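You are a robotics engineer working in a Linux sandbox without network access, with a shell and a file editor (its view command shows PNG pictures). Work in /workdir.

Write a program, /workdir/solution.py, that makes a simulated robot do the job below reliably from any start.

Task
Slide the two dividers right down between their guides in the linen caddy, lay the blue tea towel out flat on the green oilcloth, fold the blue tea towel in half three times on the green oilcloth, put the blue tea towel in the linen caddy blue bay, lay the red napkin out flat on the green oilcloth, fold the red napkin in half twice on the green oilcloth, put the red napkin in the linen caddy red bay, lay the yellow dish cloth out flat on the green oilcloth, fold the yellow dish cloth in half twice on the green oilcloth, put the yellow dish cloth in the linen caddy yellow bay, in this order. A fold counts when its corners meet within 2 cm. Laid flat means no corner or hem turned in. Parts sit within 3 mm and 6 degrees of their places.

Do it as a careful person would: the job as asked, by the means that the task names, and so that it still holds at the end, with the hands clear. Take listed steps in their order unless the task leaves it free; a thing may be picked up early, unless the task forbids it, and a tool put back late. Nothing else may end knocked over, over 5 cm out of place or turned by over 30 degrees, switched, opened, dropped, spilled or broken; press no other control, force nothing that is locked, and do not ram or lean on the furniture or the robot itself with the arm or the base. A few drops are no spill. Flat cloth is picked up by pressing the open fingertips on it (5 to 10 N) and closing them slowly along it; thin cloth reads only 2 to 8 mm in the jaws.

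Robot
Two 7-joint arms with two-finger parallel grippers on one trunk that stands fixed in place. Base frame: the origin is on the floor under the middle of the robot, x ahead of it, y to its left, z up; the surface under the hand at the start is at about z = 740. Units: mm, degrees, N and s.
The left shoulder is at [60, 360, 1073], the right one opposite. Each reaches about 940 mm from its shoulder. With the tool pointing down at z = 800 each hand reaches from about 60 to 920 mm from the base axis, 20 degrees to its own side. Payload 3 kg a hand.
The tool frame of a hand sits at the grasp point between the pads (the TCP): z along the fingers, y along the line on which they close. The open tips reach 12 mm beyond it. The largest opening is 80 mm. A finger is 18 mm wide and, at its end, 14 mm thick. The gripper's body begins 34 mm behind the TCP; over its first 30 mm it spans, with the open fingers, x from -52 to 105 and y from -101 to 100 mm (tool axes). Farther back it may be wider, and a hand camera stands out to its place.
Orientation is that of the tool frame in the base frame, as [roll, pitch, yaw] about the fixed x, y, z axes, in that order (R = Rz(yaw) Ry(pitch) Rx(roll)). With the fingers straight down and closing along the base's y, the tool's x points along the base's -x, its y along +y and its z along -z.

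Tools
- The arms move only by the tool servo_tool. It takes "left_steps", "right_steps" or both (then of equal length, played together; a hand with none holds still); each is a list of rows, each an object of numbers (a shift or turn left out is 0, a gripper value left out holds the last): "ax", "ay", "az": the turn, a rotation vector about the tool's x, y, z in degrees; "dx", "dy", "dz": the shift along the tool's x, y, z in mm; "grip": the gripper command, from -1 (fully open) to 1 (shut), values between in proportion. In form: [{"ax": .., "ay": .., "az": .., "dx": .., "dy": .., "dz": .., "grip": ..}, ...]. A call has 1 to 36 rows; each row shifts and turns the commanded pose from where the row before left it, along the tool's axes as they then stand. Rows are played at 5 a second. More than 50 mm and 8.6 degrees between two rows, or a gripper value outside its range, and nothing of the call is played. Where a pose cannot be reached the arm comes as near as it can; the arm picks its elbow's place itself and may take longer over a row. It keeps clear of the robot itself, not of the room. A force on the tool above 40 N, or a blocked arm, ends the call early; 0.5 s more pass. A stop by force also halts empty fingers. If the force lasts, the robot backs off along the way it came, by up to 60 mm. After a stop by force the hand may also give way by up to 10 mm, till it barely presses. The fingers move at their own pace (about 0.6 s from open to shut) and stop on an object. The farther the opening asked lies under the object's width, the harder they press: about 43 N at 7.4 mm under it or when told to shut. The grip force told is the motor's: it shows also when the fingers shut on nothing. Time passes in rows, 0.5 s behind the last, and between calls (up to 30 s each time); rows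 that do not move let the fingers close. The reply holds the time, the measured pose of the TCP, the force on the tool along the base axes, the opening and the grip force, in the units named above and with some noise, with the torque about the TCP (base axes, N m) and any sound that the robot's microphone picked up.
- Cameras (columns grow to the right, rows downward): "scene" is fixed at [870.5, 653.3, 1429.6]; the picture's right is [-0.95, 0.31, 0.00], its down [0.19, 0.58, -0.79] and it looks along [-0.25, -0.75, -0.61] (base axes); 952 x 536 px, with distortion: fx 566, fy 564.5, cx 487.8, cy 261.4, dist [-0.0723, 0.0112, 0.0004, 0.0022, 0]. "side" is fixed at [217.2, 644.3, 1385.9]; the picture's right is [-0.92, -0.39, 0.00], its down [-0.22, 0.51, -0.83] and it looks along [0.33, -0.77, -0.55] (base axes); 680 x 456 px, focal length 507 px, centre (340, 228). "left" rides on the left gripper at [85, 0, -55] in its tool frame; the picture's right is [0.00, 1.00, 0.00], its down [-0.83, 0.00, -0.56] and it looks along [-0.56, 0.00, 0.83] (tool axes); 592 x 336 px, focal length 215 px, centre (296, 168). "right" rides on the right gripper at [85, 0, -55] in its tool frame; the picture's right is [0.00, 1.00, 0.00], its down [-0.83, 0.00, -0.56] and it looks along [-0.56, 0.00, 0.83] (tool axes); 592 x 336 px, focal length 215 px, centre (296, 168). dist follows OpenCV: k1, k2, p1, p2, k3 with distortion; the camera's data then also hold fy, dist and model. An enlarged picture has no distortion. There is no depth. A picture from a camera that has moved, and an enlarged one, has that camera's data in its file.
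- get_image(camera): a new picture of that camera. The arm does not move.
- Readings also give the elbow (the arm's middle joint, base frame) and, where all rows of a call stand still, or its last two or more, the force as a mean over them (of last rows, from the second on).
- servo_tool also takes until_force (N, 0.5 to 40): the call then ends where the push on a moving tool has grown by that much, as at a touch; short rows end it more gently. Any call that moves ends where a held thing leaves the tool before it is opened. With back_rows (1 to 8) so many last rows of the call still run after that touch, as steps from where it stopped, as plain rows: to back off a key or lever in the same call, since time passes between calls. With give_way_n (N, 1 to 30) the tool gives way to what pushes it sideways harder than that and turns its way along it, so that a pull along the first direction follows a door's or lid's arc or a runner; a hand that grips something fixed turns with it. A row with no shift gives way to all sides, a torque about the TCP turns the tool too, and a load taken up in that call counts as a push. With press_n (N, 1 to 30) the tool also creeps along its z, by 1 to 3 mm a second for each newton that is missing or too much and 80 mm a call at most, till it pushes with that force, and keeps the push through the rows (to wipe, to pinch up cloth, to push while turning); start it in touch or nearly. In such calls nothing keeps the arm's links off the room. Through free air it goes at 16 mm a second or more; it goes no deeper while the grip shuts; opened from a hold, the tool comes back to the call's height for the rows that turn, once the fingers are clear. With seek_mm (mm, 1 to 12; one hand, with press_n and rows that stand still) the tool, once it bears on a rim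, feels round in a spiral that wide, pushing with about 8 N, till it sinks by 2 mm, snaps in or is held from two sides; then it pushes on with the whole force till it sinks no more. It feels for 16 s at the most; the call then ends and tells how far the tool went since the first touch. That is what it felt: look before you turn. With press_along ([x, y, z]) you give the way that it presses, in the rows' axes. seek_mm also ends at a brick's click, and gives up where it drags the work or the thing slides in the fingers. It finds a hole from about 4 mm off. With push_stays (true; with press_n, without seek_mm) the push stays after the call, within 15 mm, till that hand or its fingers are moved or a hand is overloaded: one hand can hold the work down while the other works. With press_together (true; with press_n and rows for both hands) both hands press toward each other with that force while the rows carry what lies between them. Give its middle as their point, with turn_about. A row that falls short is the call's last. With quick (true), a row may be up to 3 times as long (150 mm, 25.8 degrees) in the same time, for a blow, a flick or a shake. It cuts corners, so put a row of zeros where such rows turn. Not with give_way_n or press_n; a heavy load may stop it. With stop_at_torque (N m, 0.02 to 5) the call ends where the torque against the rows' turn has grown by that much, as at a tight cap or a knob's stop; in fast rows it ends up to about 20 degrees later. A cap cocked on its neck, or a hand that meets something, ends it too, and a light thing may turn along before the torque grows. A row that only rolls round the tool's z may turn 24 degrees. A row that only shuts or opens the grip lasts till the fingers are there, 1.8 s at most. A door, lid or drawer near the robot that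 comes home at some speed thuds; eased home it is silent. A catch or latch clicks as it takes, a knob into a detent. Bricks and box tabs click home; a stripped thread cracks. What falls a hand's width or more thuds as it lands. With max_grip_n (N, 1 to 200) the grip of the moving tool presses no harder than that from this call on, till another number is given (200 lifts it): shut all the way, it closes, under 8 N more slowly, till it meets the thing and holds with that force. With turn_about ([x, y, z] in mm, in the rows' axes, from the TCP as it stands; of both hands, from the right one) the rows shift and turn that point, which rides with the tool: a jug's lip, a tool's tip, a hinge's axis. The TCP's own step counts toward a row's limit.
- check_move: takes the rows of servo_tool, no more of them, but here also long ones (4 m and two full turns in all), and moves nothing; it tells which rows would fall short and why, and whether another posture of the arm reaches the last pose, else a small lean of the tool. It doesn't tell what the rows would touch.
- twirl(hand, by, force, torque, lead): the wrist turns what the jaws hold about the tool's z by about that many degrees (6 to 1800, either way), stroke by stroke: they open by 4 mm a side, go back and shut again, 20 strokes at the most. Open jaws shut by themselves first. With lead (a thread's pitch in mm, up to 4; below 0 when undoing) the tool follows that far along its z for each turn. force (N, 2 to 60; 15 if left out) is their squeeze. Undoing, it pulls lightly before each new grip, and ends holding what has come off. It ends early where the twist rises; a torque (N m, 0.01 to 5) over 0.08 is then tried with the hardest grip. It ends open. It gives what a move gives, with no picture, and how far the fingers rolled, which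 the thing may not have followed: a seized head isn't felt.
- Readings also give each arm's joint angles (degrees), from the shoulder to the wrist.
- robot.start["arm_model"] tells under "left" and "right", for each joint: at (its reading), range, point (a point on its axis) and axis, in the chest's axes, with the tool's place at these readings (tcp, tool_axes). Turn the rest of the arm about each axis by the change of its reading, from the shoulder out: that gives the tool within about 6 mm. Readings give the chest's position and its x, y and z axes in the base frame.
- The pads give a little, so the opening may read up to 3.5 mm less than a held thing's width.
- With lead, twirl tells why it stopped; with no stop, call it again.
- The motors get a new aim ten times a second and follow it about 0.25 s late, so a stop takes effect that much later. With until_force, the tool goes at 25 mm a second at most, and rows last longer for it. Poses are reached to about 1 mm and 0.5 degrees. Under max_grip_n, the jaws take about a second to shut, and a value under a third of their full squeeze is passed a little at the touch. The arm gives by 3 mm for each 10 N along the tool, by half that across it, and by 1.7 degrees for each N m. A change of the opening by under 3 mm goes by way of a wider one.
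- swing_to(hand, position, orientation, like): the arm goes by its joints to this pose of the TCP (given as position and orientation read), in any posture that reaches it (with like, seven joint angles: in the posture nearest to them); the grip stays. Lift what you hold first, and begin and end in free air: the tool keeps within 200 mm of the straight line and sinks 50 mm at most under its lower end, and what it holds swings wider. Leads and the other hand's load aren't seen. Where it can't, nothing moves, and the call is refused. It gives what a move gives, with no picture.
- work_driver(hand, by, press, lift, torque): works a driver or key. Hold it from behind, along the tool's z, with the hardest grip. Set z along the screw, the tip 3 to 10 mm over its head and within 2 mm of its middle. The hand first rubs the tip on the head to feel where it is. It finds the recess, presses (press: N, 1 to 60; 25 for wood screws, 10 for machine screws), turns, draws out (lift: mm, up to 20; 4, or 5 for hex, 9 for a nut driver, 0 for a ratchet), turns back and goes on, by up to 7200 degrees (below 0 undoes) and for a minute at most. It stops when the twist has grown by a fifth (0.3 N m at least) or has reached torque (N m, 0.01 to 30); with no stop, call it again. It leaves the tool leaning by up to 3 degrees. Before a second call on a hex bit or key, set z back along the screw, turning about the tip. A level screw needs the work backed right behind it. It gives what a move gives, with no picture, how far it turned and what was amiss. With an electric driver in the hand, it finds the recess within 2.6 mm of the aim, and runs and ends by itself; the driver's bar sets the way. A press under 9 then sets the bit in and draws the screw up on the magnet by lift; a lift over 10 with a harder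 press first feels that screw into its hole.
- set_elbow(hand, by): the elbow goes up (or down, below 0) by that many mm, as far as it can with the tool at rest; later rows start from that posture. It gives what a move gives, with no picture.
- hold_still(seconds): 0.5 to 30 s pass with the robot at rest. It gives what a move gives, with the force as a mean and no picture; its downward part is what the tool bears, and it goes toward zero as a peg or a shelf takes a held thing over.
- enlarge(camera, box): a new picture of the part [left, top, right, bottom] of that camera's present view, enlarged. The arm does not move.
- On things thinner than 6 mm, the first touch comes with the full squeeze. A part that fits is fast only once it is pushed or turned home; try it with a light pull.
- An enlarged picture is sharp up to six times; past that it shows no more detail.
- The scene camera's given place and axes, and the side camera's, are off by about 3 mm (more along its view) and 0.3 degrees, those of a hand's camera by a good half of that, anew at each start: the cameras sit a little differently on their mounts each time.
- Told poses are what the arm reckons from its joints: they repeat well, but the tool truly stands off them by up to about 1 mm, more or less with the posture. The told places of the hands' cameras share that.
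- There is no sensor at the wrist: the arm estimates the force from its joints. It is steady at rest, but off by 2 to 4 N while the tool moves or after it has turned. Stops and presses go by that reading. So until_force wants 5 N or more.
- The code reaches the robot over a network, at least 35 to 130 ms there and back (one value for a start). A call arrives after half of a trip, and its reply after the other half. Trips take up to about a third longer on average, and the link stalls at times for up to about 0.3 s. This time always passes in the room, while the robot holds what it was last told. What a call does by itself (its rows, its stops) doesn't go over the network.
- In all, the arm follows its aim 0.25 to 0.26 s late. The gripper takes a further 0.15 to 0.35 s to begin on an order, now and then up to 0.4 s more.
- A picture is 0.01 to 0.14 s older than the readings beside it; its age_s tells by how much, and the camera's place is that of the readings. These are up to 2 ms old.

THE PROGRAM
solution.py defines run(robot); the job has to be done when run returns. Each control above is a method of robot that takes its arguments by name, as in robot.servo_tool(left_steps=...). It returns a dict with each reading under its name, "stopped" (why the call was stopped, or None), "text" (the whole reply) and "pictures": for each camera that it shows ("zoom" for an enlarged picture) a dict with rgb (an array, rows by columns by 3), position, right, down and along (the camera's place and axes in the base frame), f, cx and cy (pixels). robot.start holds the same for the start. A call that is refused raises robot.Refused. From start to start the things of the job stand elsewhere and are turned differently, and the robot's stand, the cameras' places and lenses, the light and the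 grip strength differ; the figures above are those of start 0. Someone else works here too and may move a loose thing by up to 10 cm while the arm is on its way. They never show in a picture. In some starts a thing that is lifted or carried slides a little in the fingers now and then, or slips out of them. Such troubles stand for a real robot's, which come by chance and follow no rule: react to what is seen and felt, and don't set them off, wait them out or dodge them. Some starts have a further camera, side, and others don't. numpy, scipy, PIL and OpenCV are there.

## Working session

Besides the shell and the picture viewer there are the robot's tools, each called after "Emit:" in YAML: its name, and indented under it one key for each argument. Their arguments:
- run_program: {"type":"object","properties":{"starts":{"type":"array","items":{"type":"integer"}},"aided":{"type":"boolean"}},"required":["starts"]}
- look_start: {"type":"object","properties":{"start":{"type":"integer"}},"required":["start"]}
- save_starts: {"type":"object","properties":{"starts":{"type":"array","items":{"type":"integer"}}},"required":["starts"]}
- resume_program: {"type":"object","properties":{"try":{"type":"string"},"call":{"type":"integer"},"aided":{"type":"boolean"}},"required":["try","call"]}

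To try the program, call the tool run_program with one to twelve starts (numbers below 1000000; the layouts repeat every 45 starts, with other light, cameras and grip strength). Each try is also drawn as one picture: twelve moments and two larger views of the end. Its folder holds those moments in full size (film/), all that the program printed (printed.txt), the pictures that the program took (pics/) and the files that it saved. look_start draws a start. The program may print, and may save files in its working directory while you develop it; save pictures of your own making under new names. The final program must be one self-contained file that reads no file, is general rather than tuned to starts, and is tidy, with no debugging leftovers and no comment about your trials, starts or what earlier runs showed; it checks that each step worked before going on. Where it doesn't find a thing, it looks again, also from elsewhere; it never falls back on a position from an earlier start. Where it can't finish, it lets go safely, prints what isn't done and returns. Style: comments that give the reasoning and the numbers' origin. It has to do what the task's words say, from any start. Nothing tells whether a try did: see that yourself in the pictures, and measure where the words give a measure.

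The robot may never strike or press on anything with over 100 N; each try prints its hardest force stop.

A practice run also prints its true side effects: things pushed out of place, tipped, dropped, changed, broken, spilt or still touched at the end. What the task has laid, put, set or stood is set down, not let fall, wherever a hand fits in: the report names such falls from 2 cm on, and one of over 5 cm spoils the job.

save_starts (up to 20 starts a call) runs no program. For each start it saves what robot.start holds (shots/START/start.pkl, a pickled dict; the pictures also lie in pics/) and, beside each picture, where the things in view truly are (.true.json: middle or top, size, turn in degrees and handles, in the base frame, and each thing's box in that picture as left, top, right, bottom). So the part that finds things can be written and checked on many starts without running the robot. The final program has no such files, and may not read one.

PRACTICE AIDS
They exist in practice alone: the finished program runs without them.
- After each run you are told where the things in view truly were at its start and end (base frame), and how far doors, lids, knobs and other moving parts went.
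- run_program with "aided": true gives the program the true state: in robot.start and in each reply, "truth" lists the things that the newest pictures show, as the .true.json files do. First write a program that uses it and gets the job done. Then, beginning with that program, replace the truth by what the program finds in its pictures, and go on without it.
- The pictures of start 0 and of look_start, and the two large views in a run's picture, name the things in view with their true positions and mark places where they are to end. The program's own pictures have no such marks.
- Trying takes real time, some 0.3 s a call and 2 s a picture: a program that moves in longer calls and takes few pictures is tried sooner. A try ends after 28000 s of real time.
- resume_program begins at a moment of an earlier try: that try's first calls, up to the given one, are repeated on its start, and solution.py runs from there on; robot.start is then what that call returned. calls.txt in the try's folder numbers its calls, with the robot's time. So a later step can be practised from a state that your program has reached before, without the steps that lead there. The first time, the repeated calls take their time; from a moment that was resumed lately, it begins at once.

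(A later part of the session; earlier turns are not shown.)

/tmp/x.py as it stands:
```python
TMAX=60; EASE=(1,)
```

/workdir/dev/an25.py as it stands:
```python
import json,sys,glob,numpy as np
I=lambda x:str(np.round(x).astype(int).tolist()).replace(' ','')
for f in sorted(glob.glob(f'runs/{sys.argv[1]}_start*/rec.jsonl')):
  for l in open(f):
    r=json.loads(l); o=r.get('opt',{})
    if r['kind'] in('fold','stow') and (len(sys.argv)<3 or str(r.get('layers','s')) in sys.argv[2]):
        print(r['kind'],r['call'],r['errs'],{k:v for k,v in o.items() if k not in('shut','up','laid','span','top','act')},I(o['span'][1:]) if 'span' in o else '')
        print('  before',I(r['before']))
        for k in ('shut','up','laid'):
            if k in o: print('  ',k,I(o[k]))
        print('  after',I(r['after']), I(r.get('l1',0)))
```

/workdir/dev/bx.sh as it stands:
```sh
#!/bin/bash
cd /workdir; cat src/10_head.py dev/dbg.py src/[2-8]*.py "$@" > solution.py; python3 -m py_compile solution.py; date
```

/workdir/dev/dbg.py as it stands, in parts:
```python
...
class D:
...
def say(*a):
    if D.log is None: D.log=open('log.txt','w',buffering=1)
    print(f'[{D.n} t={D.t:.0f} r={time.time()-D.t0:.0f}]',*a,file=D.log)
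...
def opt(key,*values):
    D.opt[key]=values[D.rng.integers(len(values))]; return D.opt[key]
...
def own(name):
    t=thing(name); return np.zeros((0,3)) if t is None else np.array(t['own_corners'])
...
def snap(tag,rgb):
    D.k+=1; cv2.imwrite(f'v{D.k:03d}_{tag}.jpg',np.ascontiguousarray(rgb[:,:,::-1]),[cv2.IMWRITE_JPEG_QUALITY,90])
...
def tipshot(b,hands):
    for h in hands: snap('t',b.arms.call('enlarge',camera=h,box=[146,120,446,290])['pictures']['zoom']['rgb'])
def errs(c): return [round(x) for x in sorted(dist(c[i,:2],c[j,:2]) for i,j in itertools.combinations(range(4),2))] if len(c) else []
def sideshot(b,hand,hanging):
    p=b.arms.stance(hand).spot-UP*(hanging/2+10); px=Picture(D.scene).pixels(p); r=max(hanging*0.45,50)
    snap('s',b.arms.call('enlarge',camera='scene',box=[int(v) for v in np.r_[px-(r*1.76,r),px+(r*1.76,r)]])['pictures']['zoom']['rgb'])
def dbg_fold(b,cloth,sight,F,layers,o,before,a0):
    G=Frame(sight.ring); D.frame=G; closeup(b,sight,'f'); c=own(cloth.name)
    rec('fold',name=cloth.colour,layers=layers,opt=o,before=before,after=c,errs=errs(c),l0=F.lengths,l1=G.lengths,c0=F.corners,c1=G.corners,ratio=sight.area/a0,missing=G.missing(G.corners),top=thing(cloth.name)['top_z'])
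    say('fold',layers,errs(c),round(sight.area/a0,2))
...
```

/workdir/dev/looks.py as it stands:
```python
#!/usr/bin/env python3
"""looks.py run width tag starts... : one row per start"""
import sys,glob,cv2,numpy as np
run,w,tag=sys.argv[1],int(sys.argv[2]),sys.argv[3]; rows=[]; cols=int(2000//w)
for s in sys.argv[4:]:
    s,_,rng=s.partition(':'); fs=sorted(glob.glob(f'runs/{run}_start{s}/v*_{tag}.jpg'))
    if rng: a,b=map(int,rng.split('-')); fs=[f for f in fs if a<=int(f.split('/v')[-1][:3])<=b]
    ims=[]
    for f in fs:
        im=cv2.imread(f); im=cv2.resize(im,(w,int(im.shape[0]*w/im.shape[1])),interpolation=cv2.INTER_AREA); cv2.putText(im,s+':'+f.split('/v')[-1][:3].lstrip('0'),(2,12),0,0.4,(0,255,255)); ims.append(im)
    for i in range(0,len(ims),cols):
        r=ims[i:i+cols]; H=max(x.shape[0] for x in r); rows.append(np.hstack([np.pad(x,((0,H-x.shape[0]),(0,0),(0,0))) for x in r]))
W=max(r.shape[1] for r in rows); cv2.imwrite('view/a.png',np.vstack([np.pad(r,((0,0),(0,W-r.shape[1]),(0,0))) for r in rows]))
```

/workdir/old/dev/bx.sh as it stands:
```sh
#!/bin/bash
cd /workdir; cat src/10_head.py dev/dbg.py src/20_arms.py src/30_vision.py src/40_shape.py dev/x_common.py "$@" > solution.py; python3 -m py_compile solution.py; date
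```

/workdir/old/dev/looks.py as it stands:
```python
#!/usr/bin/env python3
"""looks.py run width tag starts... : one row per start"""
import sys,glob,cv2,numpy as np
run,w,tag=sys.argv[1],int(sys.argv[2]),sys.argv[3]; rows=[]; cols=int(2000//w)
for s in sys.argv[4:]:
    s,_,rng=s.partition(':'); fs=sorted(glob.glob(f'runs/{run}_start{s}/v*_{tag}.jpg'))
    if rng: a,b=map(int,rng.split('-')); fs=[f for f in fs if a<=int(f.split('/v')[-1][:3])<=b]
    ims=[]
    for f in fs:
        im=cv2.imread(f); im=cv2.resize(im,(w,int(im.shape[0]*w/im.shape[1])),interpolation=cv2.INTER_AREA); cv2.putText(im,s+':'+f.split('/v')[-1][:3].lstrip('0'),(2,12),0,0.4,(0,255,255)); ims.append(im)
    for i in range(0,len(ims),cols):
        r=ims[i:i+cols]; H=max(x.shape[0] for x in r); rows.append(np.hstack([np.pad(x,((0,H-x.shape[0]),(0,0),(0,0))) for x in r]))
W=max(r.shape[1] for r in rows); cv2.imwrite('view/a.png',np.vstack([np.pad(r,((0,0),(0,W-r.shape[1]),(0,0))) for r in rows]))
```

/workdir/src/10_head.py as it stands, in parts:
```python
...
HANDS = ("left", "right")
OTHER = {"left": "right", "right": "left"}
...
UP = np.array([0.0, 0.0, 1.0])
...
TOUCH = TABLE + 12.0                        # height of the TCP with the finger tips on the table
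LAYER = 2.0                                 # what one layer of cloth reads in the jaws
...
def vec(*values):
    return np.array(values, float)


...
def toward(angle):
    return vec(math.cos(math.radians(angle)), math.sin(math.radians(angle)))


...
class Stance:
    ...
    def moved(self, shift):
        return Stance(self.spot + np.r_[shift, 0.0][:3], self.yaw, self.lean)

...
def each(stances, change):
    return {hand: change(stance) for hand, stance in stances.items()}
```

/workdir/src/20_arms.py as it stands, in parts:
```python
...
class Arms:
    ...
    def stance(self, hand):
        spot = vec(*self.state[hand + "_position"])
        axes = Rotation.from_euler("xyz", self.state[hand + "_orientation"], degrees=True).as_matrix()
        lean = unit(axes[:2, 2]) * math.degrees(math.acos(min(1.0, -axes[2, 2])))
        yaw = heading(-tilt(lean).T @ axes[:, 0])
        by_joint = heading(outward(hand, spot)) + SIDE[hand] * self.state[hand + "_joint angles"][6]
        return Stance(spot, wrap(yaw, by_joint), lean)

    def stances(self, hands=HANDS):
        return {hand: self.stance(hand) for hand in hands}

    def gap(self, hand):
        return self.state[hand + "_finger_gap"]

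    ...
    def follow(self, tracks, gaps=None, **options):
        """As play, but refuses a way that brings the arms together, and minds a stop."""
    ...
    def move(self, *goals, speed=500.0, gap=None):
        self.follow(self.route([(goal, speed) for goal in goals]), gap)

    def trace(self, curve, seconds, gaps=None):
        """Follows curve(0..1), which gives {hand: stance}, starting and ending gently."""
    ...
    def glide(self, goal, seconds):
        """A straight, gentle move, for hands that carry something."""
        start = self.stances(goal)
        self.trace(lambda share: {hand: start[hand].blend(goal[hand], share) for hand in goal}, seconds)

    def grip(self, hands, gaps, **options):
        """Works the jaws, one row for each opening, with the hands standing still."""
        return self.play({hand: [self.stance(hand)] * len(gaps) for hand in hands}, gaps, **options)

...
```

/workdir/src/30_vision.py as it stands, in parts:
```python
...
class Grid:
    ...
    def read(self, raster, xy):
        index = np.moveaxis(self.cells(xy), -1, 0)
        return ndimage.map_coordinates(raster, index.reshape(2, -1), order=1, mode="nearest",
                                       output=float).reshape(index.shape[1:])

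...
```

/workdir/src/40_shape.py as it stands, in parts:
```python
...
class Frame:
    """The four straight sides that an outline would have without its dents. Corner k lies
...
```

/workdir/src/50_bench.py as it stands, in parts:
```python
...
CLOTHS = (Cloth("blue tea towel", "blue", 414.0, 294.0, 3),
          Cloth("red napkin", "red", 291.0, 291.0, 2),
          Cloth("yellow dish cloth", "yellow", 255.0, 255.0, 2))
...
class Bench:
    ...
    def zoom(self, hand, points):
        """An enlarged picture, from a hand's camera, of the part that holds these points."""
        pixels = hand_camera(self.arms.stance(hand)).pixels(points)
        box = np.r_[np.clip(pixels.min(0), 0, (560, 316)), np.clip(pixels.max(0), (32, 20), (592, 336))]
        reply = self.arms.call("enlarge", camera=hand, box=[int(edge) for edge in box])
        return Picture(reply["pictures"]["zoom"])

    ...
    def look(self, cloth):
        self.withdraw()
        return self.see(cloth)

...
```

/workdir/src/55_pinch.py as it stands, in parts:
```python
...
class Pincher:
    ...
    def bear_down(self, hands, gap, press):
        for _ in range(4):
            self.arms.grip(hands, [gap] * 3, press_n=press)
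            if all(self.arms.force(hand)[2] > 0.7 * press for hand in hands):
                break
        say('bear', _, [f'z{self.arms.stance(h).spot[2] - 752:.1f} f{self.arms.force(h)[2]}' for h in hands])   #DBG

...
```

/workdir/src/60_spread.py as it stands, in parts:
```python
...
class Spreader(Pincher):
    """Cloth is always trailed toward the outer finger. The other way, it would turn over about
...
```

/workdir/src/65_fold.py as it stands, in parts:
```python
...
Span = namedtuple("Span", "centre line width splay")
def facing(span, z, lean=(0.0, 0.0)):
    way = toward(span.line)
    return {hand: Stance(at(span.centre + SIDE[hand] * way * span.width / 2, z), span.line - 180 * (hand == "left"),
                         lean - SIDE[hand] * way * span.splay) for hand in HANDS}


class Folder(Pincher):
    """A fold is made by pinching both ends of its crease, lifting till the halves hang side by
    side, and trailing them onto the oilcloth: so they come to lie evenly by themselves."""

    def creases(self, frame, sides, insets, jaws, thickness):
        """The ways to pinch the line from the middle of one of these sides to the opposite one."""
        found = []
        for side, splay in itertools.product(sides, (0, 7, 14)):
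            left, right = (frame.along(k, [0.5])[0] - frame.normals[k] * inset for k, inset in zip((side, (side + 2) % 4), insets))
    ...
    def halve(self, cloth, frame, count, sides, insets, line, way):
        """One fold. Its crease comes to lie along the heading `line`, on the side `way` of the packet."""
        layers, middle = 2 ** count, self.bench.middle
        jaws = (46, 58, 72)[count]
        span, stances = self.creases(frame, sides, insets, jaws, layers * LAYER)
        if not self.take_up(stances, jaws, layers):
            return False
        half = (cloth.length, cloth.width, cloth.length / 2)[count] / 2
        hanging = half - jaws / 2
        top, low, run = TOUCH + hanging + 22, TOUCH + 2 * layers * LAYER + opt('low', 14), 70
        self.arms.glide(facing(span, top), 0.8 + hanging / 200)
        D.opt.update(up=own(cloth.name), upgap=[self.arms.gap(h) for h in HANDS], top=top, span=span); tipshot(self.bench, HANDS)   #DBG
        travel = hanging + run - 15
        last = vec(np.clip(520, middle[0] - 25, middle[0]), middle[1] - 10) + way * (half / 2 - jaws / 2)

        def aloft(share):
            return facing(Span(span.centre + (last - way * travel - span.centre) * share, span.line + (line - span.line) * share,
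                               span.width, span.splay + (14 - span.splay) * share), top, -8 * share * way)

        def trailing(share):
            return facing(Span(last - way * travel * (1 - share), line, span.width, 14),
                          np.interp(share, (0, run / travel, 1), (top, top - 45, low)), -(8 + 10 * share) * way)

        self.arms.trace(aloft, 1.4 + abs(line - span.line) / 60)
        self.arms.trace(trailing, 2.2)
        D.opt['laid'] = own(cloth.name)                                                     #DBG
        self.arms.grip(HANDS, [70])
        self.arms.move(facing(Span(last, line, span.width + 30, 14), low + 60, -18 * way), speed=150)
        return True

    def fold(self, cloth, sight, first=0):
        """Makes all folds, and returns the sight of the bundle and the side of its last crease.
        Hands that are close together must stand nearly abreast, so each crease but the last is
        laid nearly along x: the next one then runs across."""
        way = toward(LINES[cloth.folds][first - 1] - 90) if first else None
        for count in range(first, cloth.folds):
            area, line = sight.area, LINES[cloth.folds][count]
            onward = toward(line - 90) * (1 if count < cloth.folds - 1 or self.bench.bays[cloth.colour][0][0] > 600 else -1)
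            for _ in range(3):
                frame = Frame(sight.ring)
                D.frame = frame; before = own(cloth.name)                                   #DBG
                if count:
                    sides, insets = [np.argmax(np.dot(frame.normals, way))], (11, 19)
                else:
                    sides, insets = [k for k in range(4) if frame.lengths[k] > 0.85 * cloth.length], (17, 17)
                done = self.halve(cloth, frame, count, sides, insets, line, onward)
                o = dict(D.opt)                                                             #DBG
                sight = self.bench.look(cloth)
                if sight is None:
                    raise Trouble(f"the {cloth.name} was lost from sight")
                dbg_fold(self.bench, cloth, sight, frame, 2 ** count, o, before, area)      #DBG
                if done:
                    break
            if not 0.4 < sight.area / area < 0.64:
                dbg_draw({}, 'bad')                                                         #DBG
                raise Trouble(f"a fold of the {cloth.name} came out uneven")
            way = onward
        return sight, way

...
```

```bash
cd /workdir; python3 - <<'E'
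p='/workdir/dev/dbg.py'; s=open(p).read()
a=s.index('def sideshot'); b=s.index('def dbg_fold')
s=s[:a]+'''def sideshot(b,hand,hanging):
    p=b.arms.stance(hand).spot; snap('s',b.zoom(OTHER[hand],[p+(x,y,z) for x in (-70,70) for y in (-70,70) for z in (0,-hanging-30)]).rgb)
'''+s[b:]
open(p,'w').write(s)
E
dev/bx.sh dev/e17.py /tmp/x.py
```

```text
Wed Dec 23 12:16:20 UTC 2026
```

Emit:
resume_program:
  try: "009_start3"
  call: 32
  aided: true

```text
start 3: the program ran to its end; ended at 181 s after 88 calls; force stops 0; side effects: none; picture: runs/026_start3/film.png
truly, at the start (base frame, mm): divider middle [853.0, -146.0, 769.0], turned 83.0 degrees; divider middle [902.0, -152.0, 769.0], turned 83.0 degrees; blue tea towel middle [644.0, -101.0, 758.0], its own corners [[604.0, -214.0, 742.0], [602.0, -99.0, 741.0], [692.0, -20.0, 741.0], [787.0, -167.0, 742.0]], 27% lying open; green oilcloth top [571.0, -90.0, 740.0], turned 90.0 degrees; linen caddy blue bay top [476.0, -445.0, 746.0], turned 90.0 degrees; red napkin middle [509.0, 199.0, 759.0], its own corners [[517.0, 115.0, 741.0], [598.0, 196.0, 768.0], [541.0, 328.0, 752.0], [432.0, 155.0, 741.0]], 28% lying open; linen caddy red bay top [814.0, -445.0, 746.0], turned 90.0 degrees; yellow dish cloth middle [739.0, 265.0, 754.0], its own corners [[854.0, 272.0, 753.0], [804.0, 287.0, 741.0], [624.0, 312.0, 741.0], [703.0, 159.0, 742.0]], 37% lying open; linen caddy yellow bay top [636.0, -445.0, 746.0], turned 90.0 degrees; linen caddy middle [654.0, -445.0, 762.0], turned -90.0 degrees; green baguette pizza middle [566.0, 461.0, 761.0], turned 88.0 degrees; serving board middle [566.0, 495.0, 746.0], turned 90.0 degrees; red baguette pizza middle [566.0, 529.0, 761.0], turned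 93.0 degrees; divider stand middle [877.0, -149.0, 750.0], turned 83.0 degrees
truly, at the end (base frame, mm): divider middle [852.0, -146.0, 769.0], turned 83.0 degrees; divider middle [902.0, -152.0, 769.0], turned 83.0 degrees; blue tea towel middle [491.0, -427.0, 768.0], its own corners [[558.0, -315.0, 787.0], [531.0, -450.0, 748.0], [535.0, -509.0, 747.0], [542.0, -501.0, 747.0]], 18% lying open; green oilcloth top [571.0, -90.0, 740.0], turned 90.0 degrees; linen caddy blue bay top [476.0, -445.0, 746.0], turned 90.0 degrees; red napkin middle [510.0, 199.0, 758.0], its own corners [[533.0, 105.0, 741.0], [598.0, 196.0, 768.0], [541.0, 328.0, 752.0], [432.0, 155.0, 741.0]], 28% lying open; linen caddy red bay top [814.0, -445.0, 746.0], turned 90.0 degrees; yellow dish cloth middle [739.0, 265.0, 754.0], its own corners [[854.0, 272.0, 753.0], [804.0, 287.0, 741.0], [624.0, 312.0, 741.0], [703.0, 159.0, 742.0]], 37% lying open; linen caddy yellow bay top [636.0, -445.0, 746.0], turned 90.0 degrees; linen caddy middle [654.0, -445.0, 762.0], turned -90.0 degrees
```

```bash
cd /workdir; cut -c1-200 runs/026_start3/log.txt | tail -40;  python3 dev/an25.py 026; python3 dev/looks.py 026 330 '[tsfbl]*' 3
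```

```text
[7 t=52 r=6] oil [571.  -89.8] [199.5 234.8] {'left': array([-0.2, -0.2], dtype=float32), 'right': array([-0.3, -0.2], dtype=float32)}
[10 t=54 r=7] look 1 0.96 own [[718,-295,756],[727,113,743],[436,101,741],[441,-302,744]] open 0.96 top 756.0
[15 t=62 r=14] bear 0 ['z3.9 f12.3', 'z3.1 f12.3']
[27 t=85 r=52] elbow left [15.0, 29.4, 9.4, 70.3, 4.4, 101.7, 23.9]
[29 t=85 r=53] look 7 0.51 own [[655,-248,757],[662,-243,751],[386,-164,741],[376,-172,743]] open 0.51 top 757.0
[31 t=85 r=54] fold 1 [9, 13, 282, 287, 289, 295] 0.52
[34 t=91 r=60] bear 0 ['z3.3 f11.3', 'z3.5 f11.7']
[46 t=120 r=121] elbow left [19.2, 29.0, 3.4, 70.3, 7.2, 102.1, 22.6]
[48 t=120 r=122] look 12 0.25 own [[610,-190,741],[591,-212,741],[593,-219,741],[591,-225,741]] open 0.26 top 766.0
[50 t=120 r=122] fold 2 [6, 7, 13, 29, 34, 40] 0.5
[54 t=128 r=133] bear 1 ['z4.6 f8.4', 'z4.7 f12.7']
[67 t=153 r=211] look 17 0.16 own [[638,-132,741],[611,-162,741],[596,-183,741],[603,-184,741]] open 0.16 top 795.0
[69 t=153 r=212] fold 4 [7, 23, 26, 40, 63, 66] 0.62
[75 t=163 r=228] bear 3 ['z4.1 f8.5']
[76 t=165 r=236] pinch 58 ['r z5.0 g7.8']
[86 t=178 r=273] stow [7, 23, 26, 40, 63, 66] [11, 52, 59, 138, 187, 195]
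fold 31 [9, 13, 282, 287, 289, 295] {'ease': 1, 'gaps': [2.3, 2.3], 'low': 14, 'upgap': [2.3, 2.3]} [182,253,14]
  before [[718,-295,756],[727,113,743],[436,101,741],[441,-302,744]]
   shut [[734,-274,753],[727,97,742],[435,86,741],[445,-288,745]]
   up [[719,-98,748],[726,-70,754],[447,-70,754],[443,-84,753]]
   laid [[655,-248,757],[662,-243,751],[386,-164,741],[376,-172,743]]
  after [[655,-248,757],[662,-243,751],[386,-164,741],[376,-172,743]] [209,294,205,297]
fold 50 [6, 7, 13, 29, 34, 40] {'ease': 1, 'gaps': [3.9, 3.9], 'low': 14, 'upgap': [3.5, 3.9]} [75,177,7]
  before [[655,-248,757],[662,-243,751],[386,-164,741],[376,-172,743]]
   shut [[629,-242,755],[642,-236,751],[400,-170,741],[395,-174,743]]
   up [[562,-218,770],[555,-206,759],[512,-203,747],[507,-191,751]]
   laid [[610,-190,741],[590,-213,741],[592,-219,741],[591,-226,741]]
  after [[610,-190,741],[591,-212,741],[593,-219,741],[591,-225,741]] [157,208,145,204]
fold 69 [7, 23, 26, 40, 63, 66] {'ease': 1, 'gaps': [8.6, 10.9], 'low': 14, 'upgap': [4.7, 10.9]} [58,121,14]
  before [[610,-190,741],[591,-212,741],[593,-219,741],[591,-225,741]]
   shut [[593,-193,741],[568,-203,741],[567,-210,742],[563,-214,743]]
   up [[558,-160,741],[520,-157,748],[513,-166,753],[512,-173,756]]
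   laid [[634,-131,741],[605,-161,741],[588,-180,741],[596,-181,741]]
  after [[638,-132,741],[611,-162,741],[596,-183,741],[603,-184,741]] [173,110,145,159]
stow 86 [11, 52, 59, 138, 187, 195] {'bite': 48, 'gaps': [7.8], 'upgap': 5.5, 'hand': [548.7, -113.3, 880.4]} 
  before [[638,-132,741],[611,-162,741],[596,-183,741],[603,-184,741]]
   shut [[654,-134,741],[618,-166,741],[606,-183,741],[609,-184,741]]
   up [[585,-94,741],[555,-141,772],[550,-173,797],[563,-168,797]]
   laid [[559,-314,788],[531,-449,747],[530,-508,747],[536,-497,747]]
  after [[558,-315,787],[531,-450,748],[535,-509,747],[542,-501,747]] 0
```

View /workdir/view/a.png

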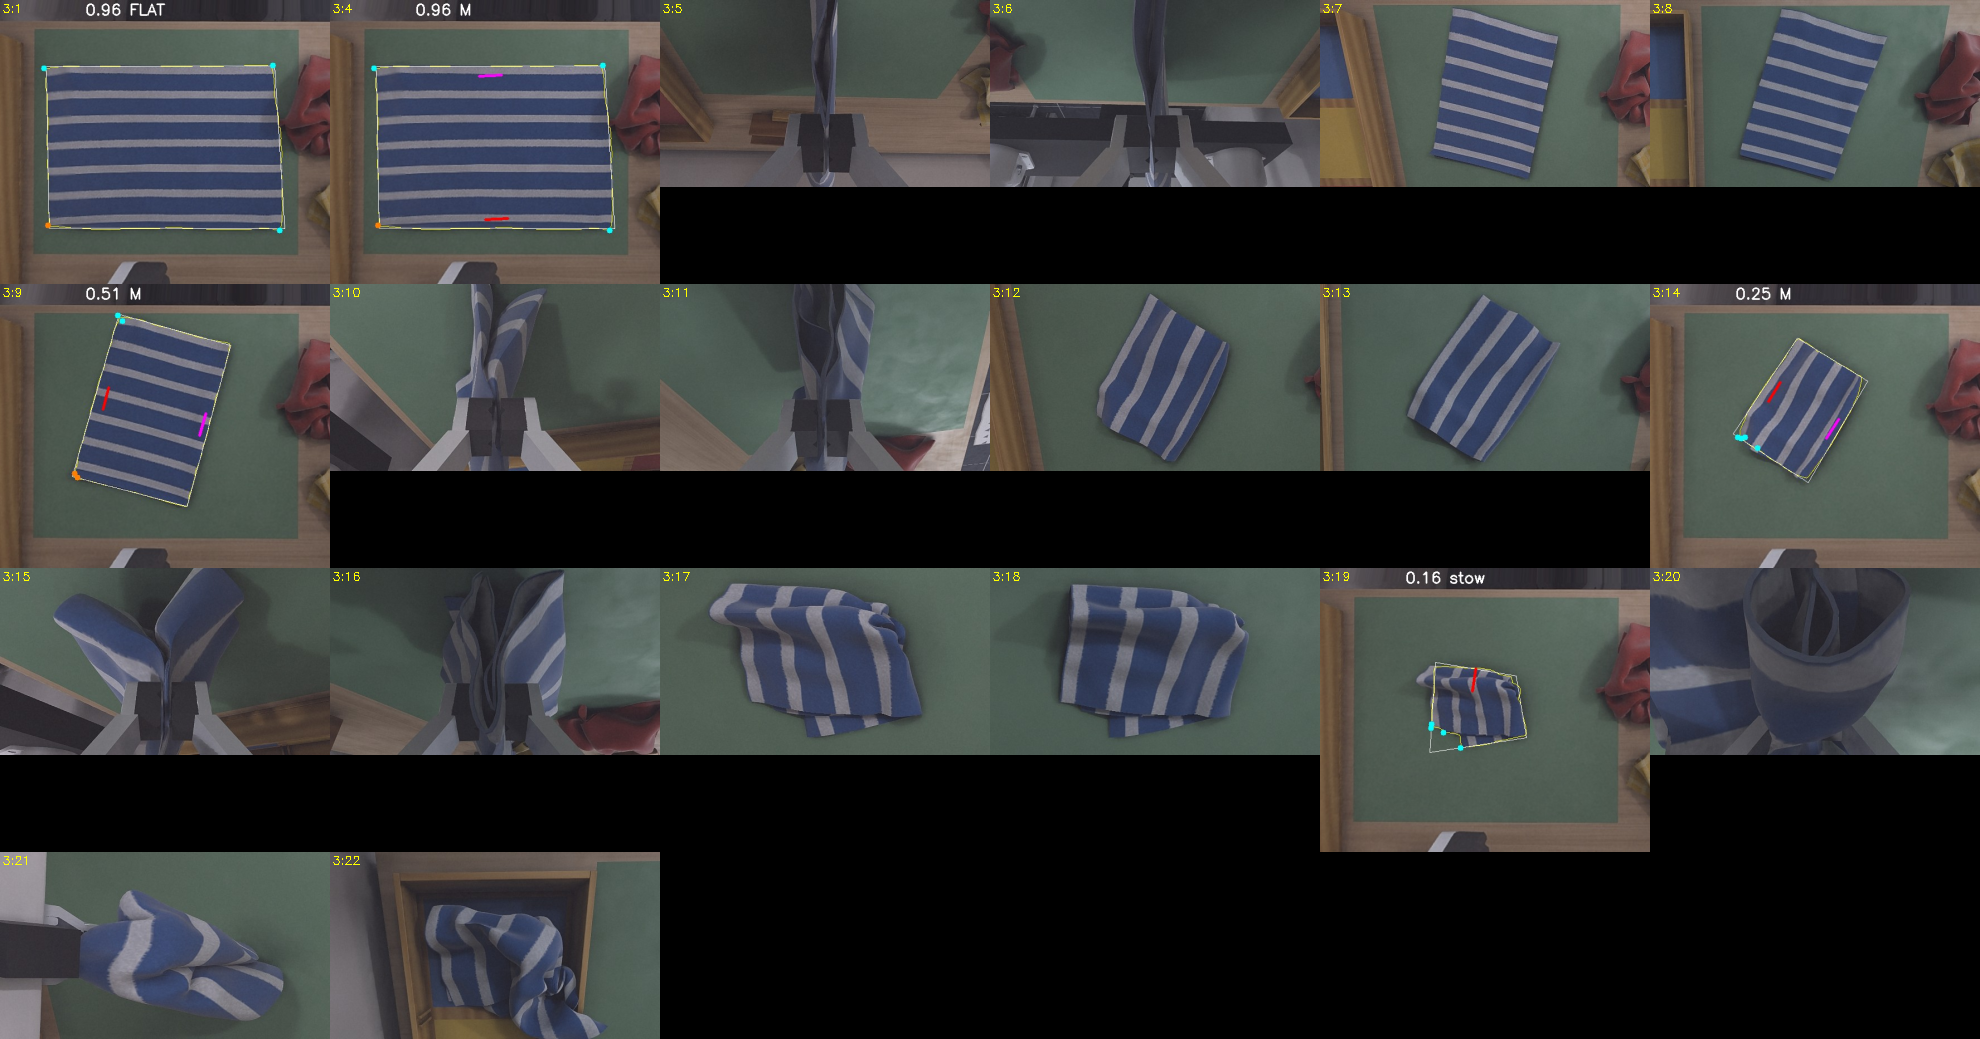

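```bash
cd /workdir; python3 - <<'E'
p='/workdir/src/65_fold.py'; s=open(p).read()
a=s.index("        half = (cloth.length, cloth.width"); b=s.index("    def fold(self")
s=s[:a]+'''        half = (cloth.length, cloth.width, cloth.length / 2)[count] / 2
        hanging = half - jaws / 2
        last_fold = count == cloth.folds - 1
        top, low = TOUCH + hanging + 22, TOUCH + 2 * layers * LAYER + (4 if last_fold else 14)
        self.arms.glide(facing(span, top), 0.8 + hanging / 200)
        D.opt.update(up=own(cloth.name), upgap=[self.arms.gap(h) for h in HANDS], top=top, span=span); tipshot(self.bench, HANDS)   #DBG
        path = landing(top, low)
        travel = path[-1][0]
        last = vec(np.clip(520, middle[0] - 25, middle[0]), middle[1]) + way * min(travel - 175, 100)

        def aloft(share):
            return facing(Span(span.centre + (last - way * travel - span.centre) * share, span.line + (line - span.line) * share,
                               span.width, span.splay + (14 - span.splay) * share), top, -15 * share * way)

        self.arms.trace(aloft, 1.6 + abs(line - span.line) / 60)
        rows = [facing(Span(last - way * (travel - gone), line, span.width, 14), z,
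                       -np.interp(z, (low, low + 60), (0 if last_fold else 18, 15)) * way) for gone, z in path]
        self.arms.follow({hand: [row[hand] for row in rows] for hand in HANDS})
        D.opt['laid'] = own(cloth.name)                                                     #DBG
        if last_fold:
            self.bear_down(HANDS, 0, 6)
        self.arms.grip(HANDS, [36 if last_fold else 70])
        self.arms.move(each(self.arms.stances(), lambda stance: stance.moved(UP * 60)), speed=150)
        return True

'''+s[b:]
s=s.replace('''class Folder(Pincher):''','''def landing(top, low):
    """Rows of (travel, height) for trailing a hanging cloth, whose hem begins 12 mm over the table.
    A hem that is set down steeply buckles and is tucked under; so the first 150 mm are shallow,
    and brisk, which swings the hem back. Then the hand slows, or the cloth would slide on."""
    travel = 185 + top - low - 44
    gone = np.cumsum(PACE)
    gone = np.r_[gone[gone < travel - 25], travel - 18, travel - 6, travel]
    return list(zip(gone, np.interp(gone, (0, 100, 150, 185, travel), (top, top - 15, top - 26, top - 44, low))))


class Folder(Pincher):''')
s+="PACE = [60, 70, 50, 35] + [25] * 12\n"
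open(p,'w').write(s)
E
cat > dev/e18.py <<'E'
def main(robot):
    b=Bench(robot); a=b.arms; sp=Spreader(b); fo=Folder(b); D.truth=robot.start.get('truth'); b.middle=vec(*O); b.half=vec(200,235); b.caddy_edge=b.middle[1]-252; b.stand=b.middle+(300,-60)
    b.white={'left':vec(-0.22,-0.22),'right':vec(-0.27,-0.2)}
    C=b.middle+(83,-355); b.bays={'blue':(C+(-178,0),142),'yellow':(C+(-18,0),158),'red':(C+(160,0),178)}; D.scoop=0; D.jaws=44
    body(b,a,sp,fo)
def run(robot):
    try: main(robot)
    except Exception: say(traceback.format_exc())
O=(571,-90)
def one(b,fo,cloth,count,way,line,onward,insets=(11,19)):
    s=b.look(cloth); F=Frame(s.ring); D.frame=F; before=own(cloth.name)
    fo.halve(cloth,F,count,[np.argmax(np.dot(F.normals,way))],insets,line,onward); o=dict(D.opt); t=b.look(cloth); dbg_fold(b,cloth,t,F,2**count,o,before,s.area); return t
E
cat > /tmp/x.py <<'E'
EASE=(0,)
def body(b,a,sp,fo):
    one(b,fo,CLOTHS[0],1,toward(75),148,toward(58))
E
dev/bx.sh dev/e18.py /tmp/x.py
```

```text
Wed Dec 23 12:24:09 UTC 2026
```

Emit:
resume_program:
  try: "026_start3"
  call: 59
  aided: true

```text
start 3: the program ran to its end; ended at 117 s after 21 calls; force stops 0; side effects: none; picture: runs/027_start3/film.png
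truly, at the start (base frame, mm): divider middle [853.0, -146.0, 769.0], turned 83.0 degrees; divider middle [902.0, -152.0, 769.0], turned 83.0 degrees; blue tea towel middle [644.0, -101.0, 758.0], its own corners [[604.0, -214.0, 742.0], [602.0, -99.0, 741.0], [692.0, -20.0, 741.0], [787.0, -167.0, 742.0]], 27% lying open; green oilcloth top [571.0, -90.0, 740.0], turned 90.0 degrees; linen caddy blue bay top [476.0, -445.0, 746.0], turned 90.0 degrees; red napkin middle [509.0, 199.0, 759.0], its own corners [[517.0, 115.0, 741.0], [598.0, 196.0, 768.0], [541.0, 328.0, 752.0], [432.0, 155.0, 741.0]], 28% lying open; linen caddy red bay top [814.0, -445.0, 746.0], turned 90.0 degrees; yellow dish cloth middle [739.0, 265.0, 754.0], its own corners [[854.0, 272.0, 753.0], [804.0, 287.0, 741.0], [624.0, 312.0, 741.0], [703.0, 159.0, 742.0]], 37% lying open; linen caddy yellow bay top [636.0, -445.0, 746.0], turned 90.0 degrees; linen caddy middle [654.0, -445.0, 762.0], turned -90.0 degrees; green baguette pizza middle [566.0, 461.0, 761.0], turned 88.0 degrees; serving board middle [566.0, 495.0, 746.0], turned 90.0 degrees; red baguette pizza middle [566.0, 529.0, 761.0], turned 93.0 degrees; divider stand middle [877.0, -149.0, 750.0], turned 83.0 degrees
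truly, at the end (base frame, mm): divider middle [852.0, -146.0, 769.0], turned 83.0 degrees; divider middle [902.0, -152.0, 769.0], turned 83.0 degrees; blue tea towel middle [567.0, -64.0, 746.0], its own corners [[643.0, -136.0, 741.0], [618.0, -167.0, 741.0], [604.0, -178.0, 741.0], [611.0, -179.0, 743.0]], 27% lying open; green oilcloth top [571.0, -90.0, 740.0], turned 90.0 degrees; linen caddy blue bay top [476.0, -445.0, 746.0], turned 90.0 degrees; red napkin middle [510.0, 199.0, 758.0], its own corners [[533.0, 105.0, 741.0], [598.0, 196.0, 768.0], [541.0, 328.0, 752.0], [432.0, 155.0, 741.0]], 28% lying open; linen caddy red bay top [814.0, -445.0, 746.0], turned 90.0 degrees; yellow dish cloth middle [739.0, 265.0, 754.0], its own corners [[854.0, 272.0, 753.0], [804.0, 287.0, 741.0], [624.0, 312.0, 741.0], [703.0, 159.0, 742.0]], 37% lying open; linen caddy yellow bay top [636.0, -445.0, 746.0], turned 90.0 degrees; linen caddy middle [654.0, -445.0, 762.0], turned -90.0 degrees
```

```bash
cd /workdir; cut -c1-200 runs/027_start3/log.txt | tail -40;  python3 dev/an25.py 027; sed -n '56,66p' runs/026_start3/calls.txt
```

```text
[1 t=85 r=45] elbow left [15.2, 29.4, 9.2, 70.3, 4.6, 101.7, 24.0]
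[3 t=85 r=46] look 1 0.50 own [[655,-248,757],[662,-243,751],[386,-164,741],[376,-172,743]] open 0.51 top 757.0
[7 t=92 r=54] bear 1 ['z3.1 f11.2', 'z3.3 f11.6']
[8 t=101 r=78] pinch 58 ['l z3.0 g4.7', 'r z3.4 g9.8']
[17 t=116 r=113] elbow left [19.0, 28.8, 3.3, 71.0, 7.6, 101.7, 22.5]
[19 t=116 r=114] look 4 0.26 own [[643,-136,741],[618,-167,741],[604,-178,741],[611,-179,743]] open 0.27 top 761.0
[21 t=116 r=115] fold 2 [7, 14, 18, 40, 54, 57] 0.51
fold 21 [7, 14, 18, 40, 54, 57] {'ease': 0, 'gaps': [4.7, 9.8], 'upgap': [2.7, 9.4]} [75,176,7]
  before [[655,-248,757],[662,-243,751],[386,-164,741],[376,-172,743]]
   shut [[631,-241,755],[635,-237,749],[403,-171,741],[397,-176,743]]
   up [[556,-220,767],[551,-208,756],[513,-198,742],[511,-203,745]]
   laid [[644,-135,741],[618,-167,741],[604,-178,741],[612,-179,744]]
  after [[643,-136,741],[618,-167,741],[604,-178,741],[611,-179,743]] [155,207,149,209]
56 75.0 s servo_tool
57 76.8 s servo_tool
58 77.9 s servo_tool
59 81.9 s servo_tool
60 84.8 s swing_to
61 84.8 s enlarge
62 85.0 s enlarge
63 85.2 s enlarge
64 85.3 s enlarge
65 88.7 s servo_tool
66 90.1 s servo_tool
```

```bash
cd /workdir; ls; wc -l src/* dev/*
```

```text
__pycache__
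dev
old
pics
runs
shots
solution.py
src
start0
view
   105 src/10_head.py
   195 src/20_arms.py
   123 src/30_vision.py
   167 src/40_shape.py
   153 src/50_bench.py
   151 src/55_pinch.py
   279 src/60_spread.py
   167 src/65_fold.py
    14 dev/an20.py
    14 dev/an21.py
     9 dev/an22.py
    15 dev/an23.py
    13 dev/an24.py
    11 dev/an25.py
   101 dev/base0.py
     2 dev/bx.sh
    32 dev/col.py
    10 dev/col2.py
    32 dev/col3.py
    62 dev/dbg.py
    23 dev/e1.py
    23 dev/e10.py
    38 dev/e11.py
    11 dev/e12.py
    26 dev/e13.py
    16 dev/e14.py
    23 dev/e15.py
    29 dev/e16.py
    25 dev/e17.py
    12 dev/e18.py
    39 dev/e2.py
    28 dev/e3.py
     5 dev/e4.py
    13 dev/e5.py
    19 dev/e6.py
     5 dev/e7.py
    15 dev/e8.py
    18 dev/e9.py
    34 dev/fake.py
    13 dev/looks.py
    17 dev/mk.py
     9 dev/mont.py
    19 dev/off1.py
    26 dev/ortho.py
    13 dev/ov.py
     2 dev/show.sh
   227 dev/x_common.py
    39 dev/x_div.py
    57 dev/x_fold.py
    14 dev/x_see.py
  2493 total
```

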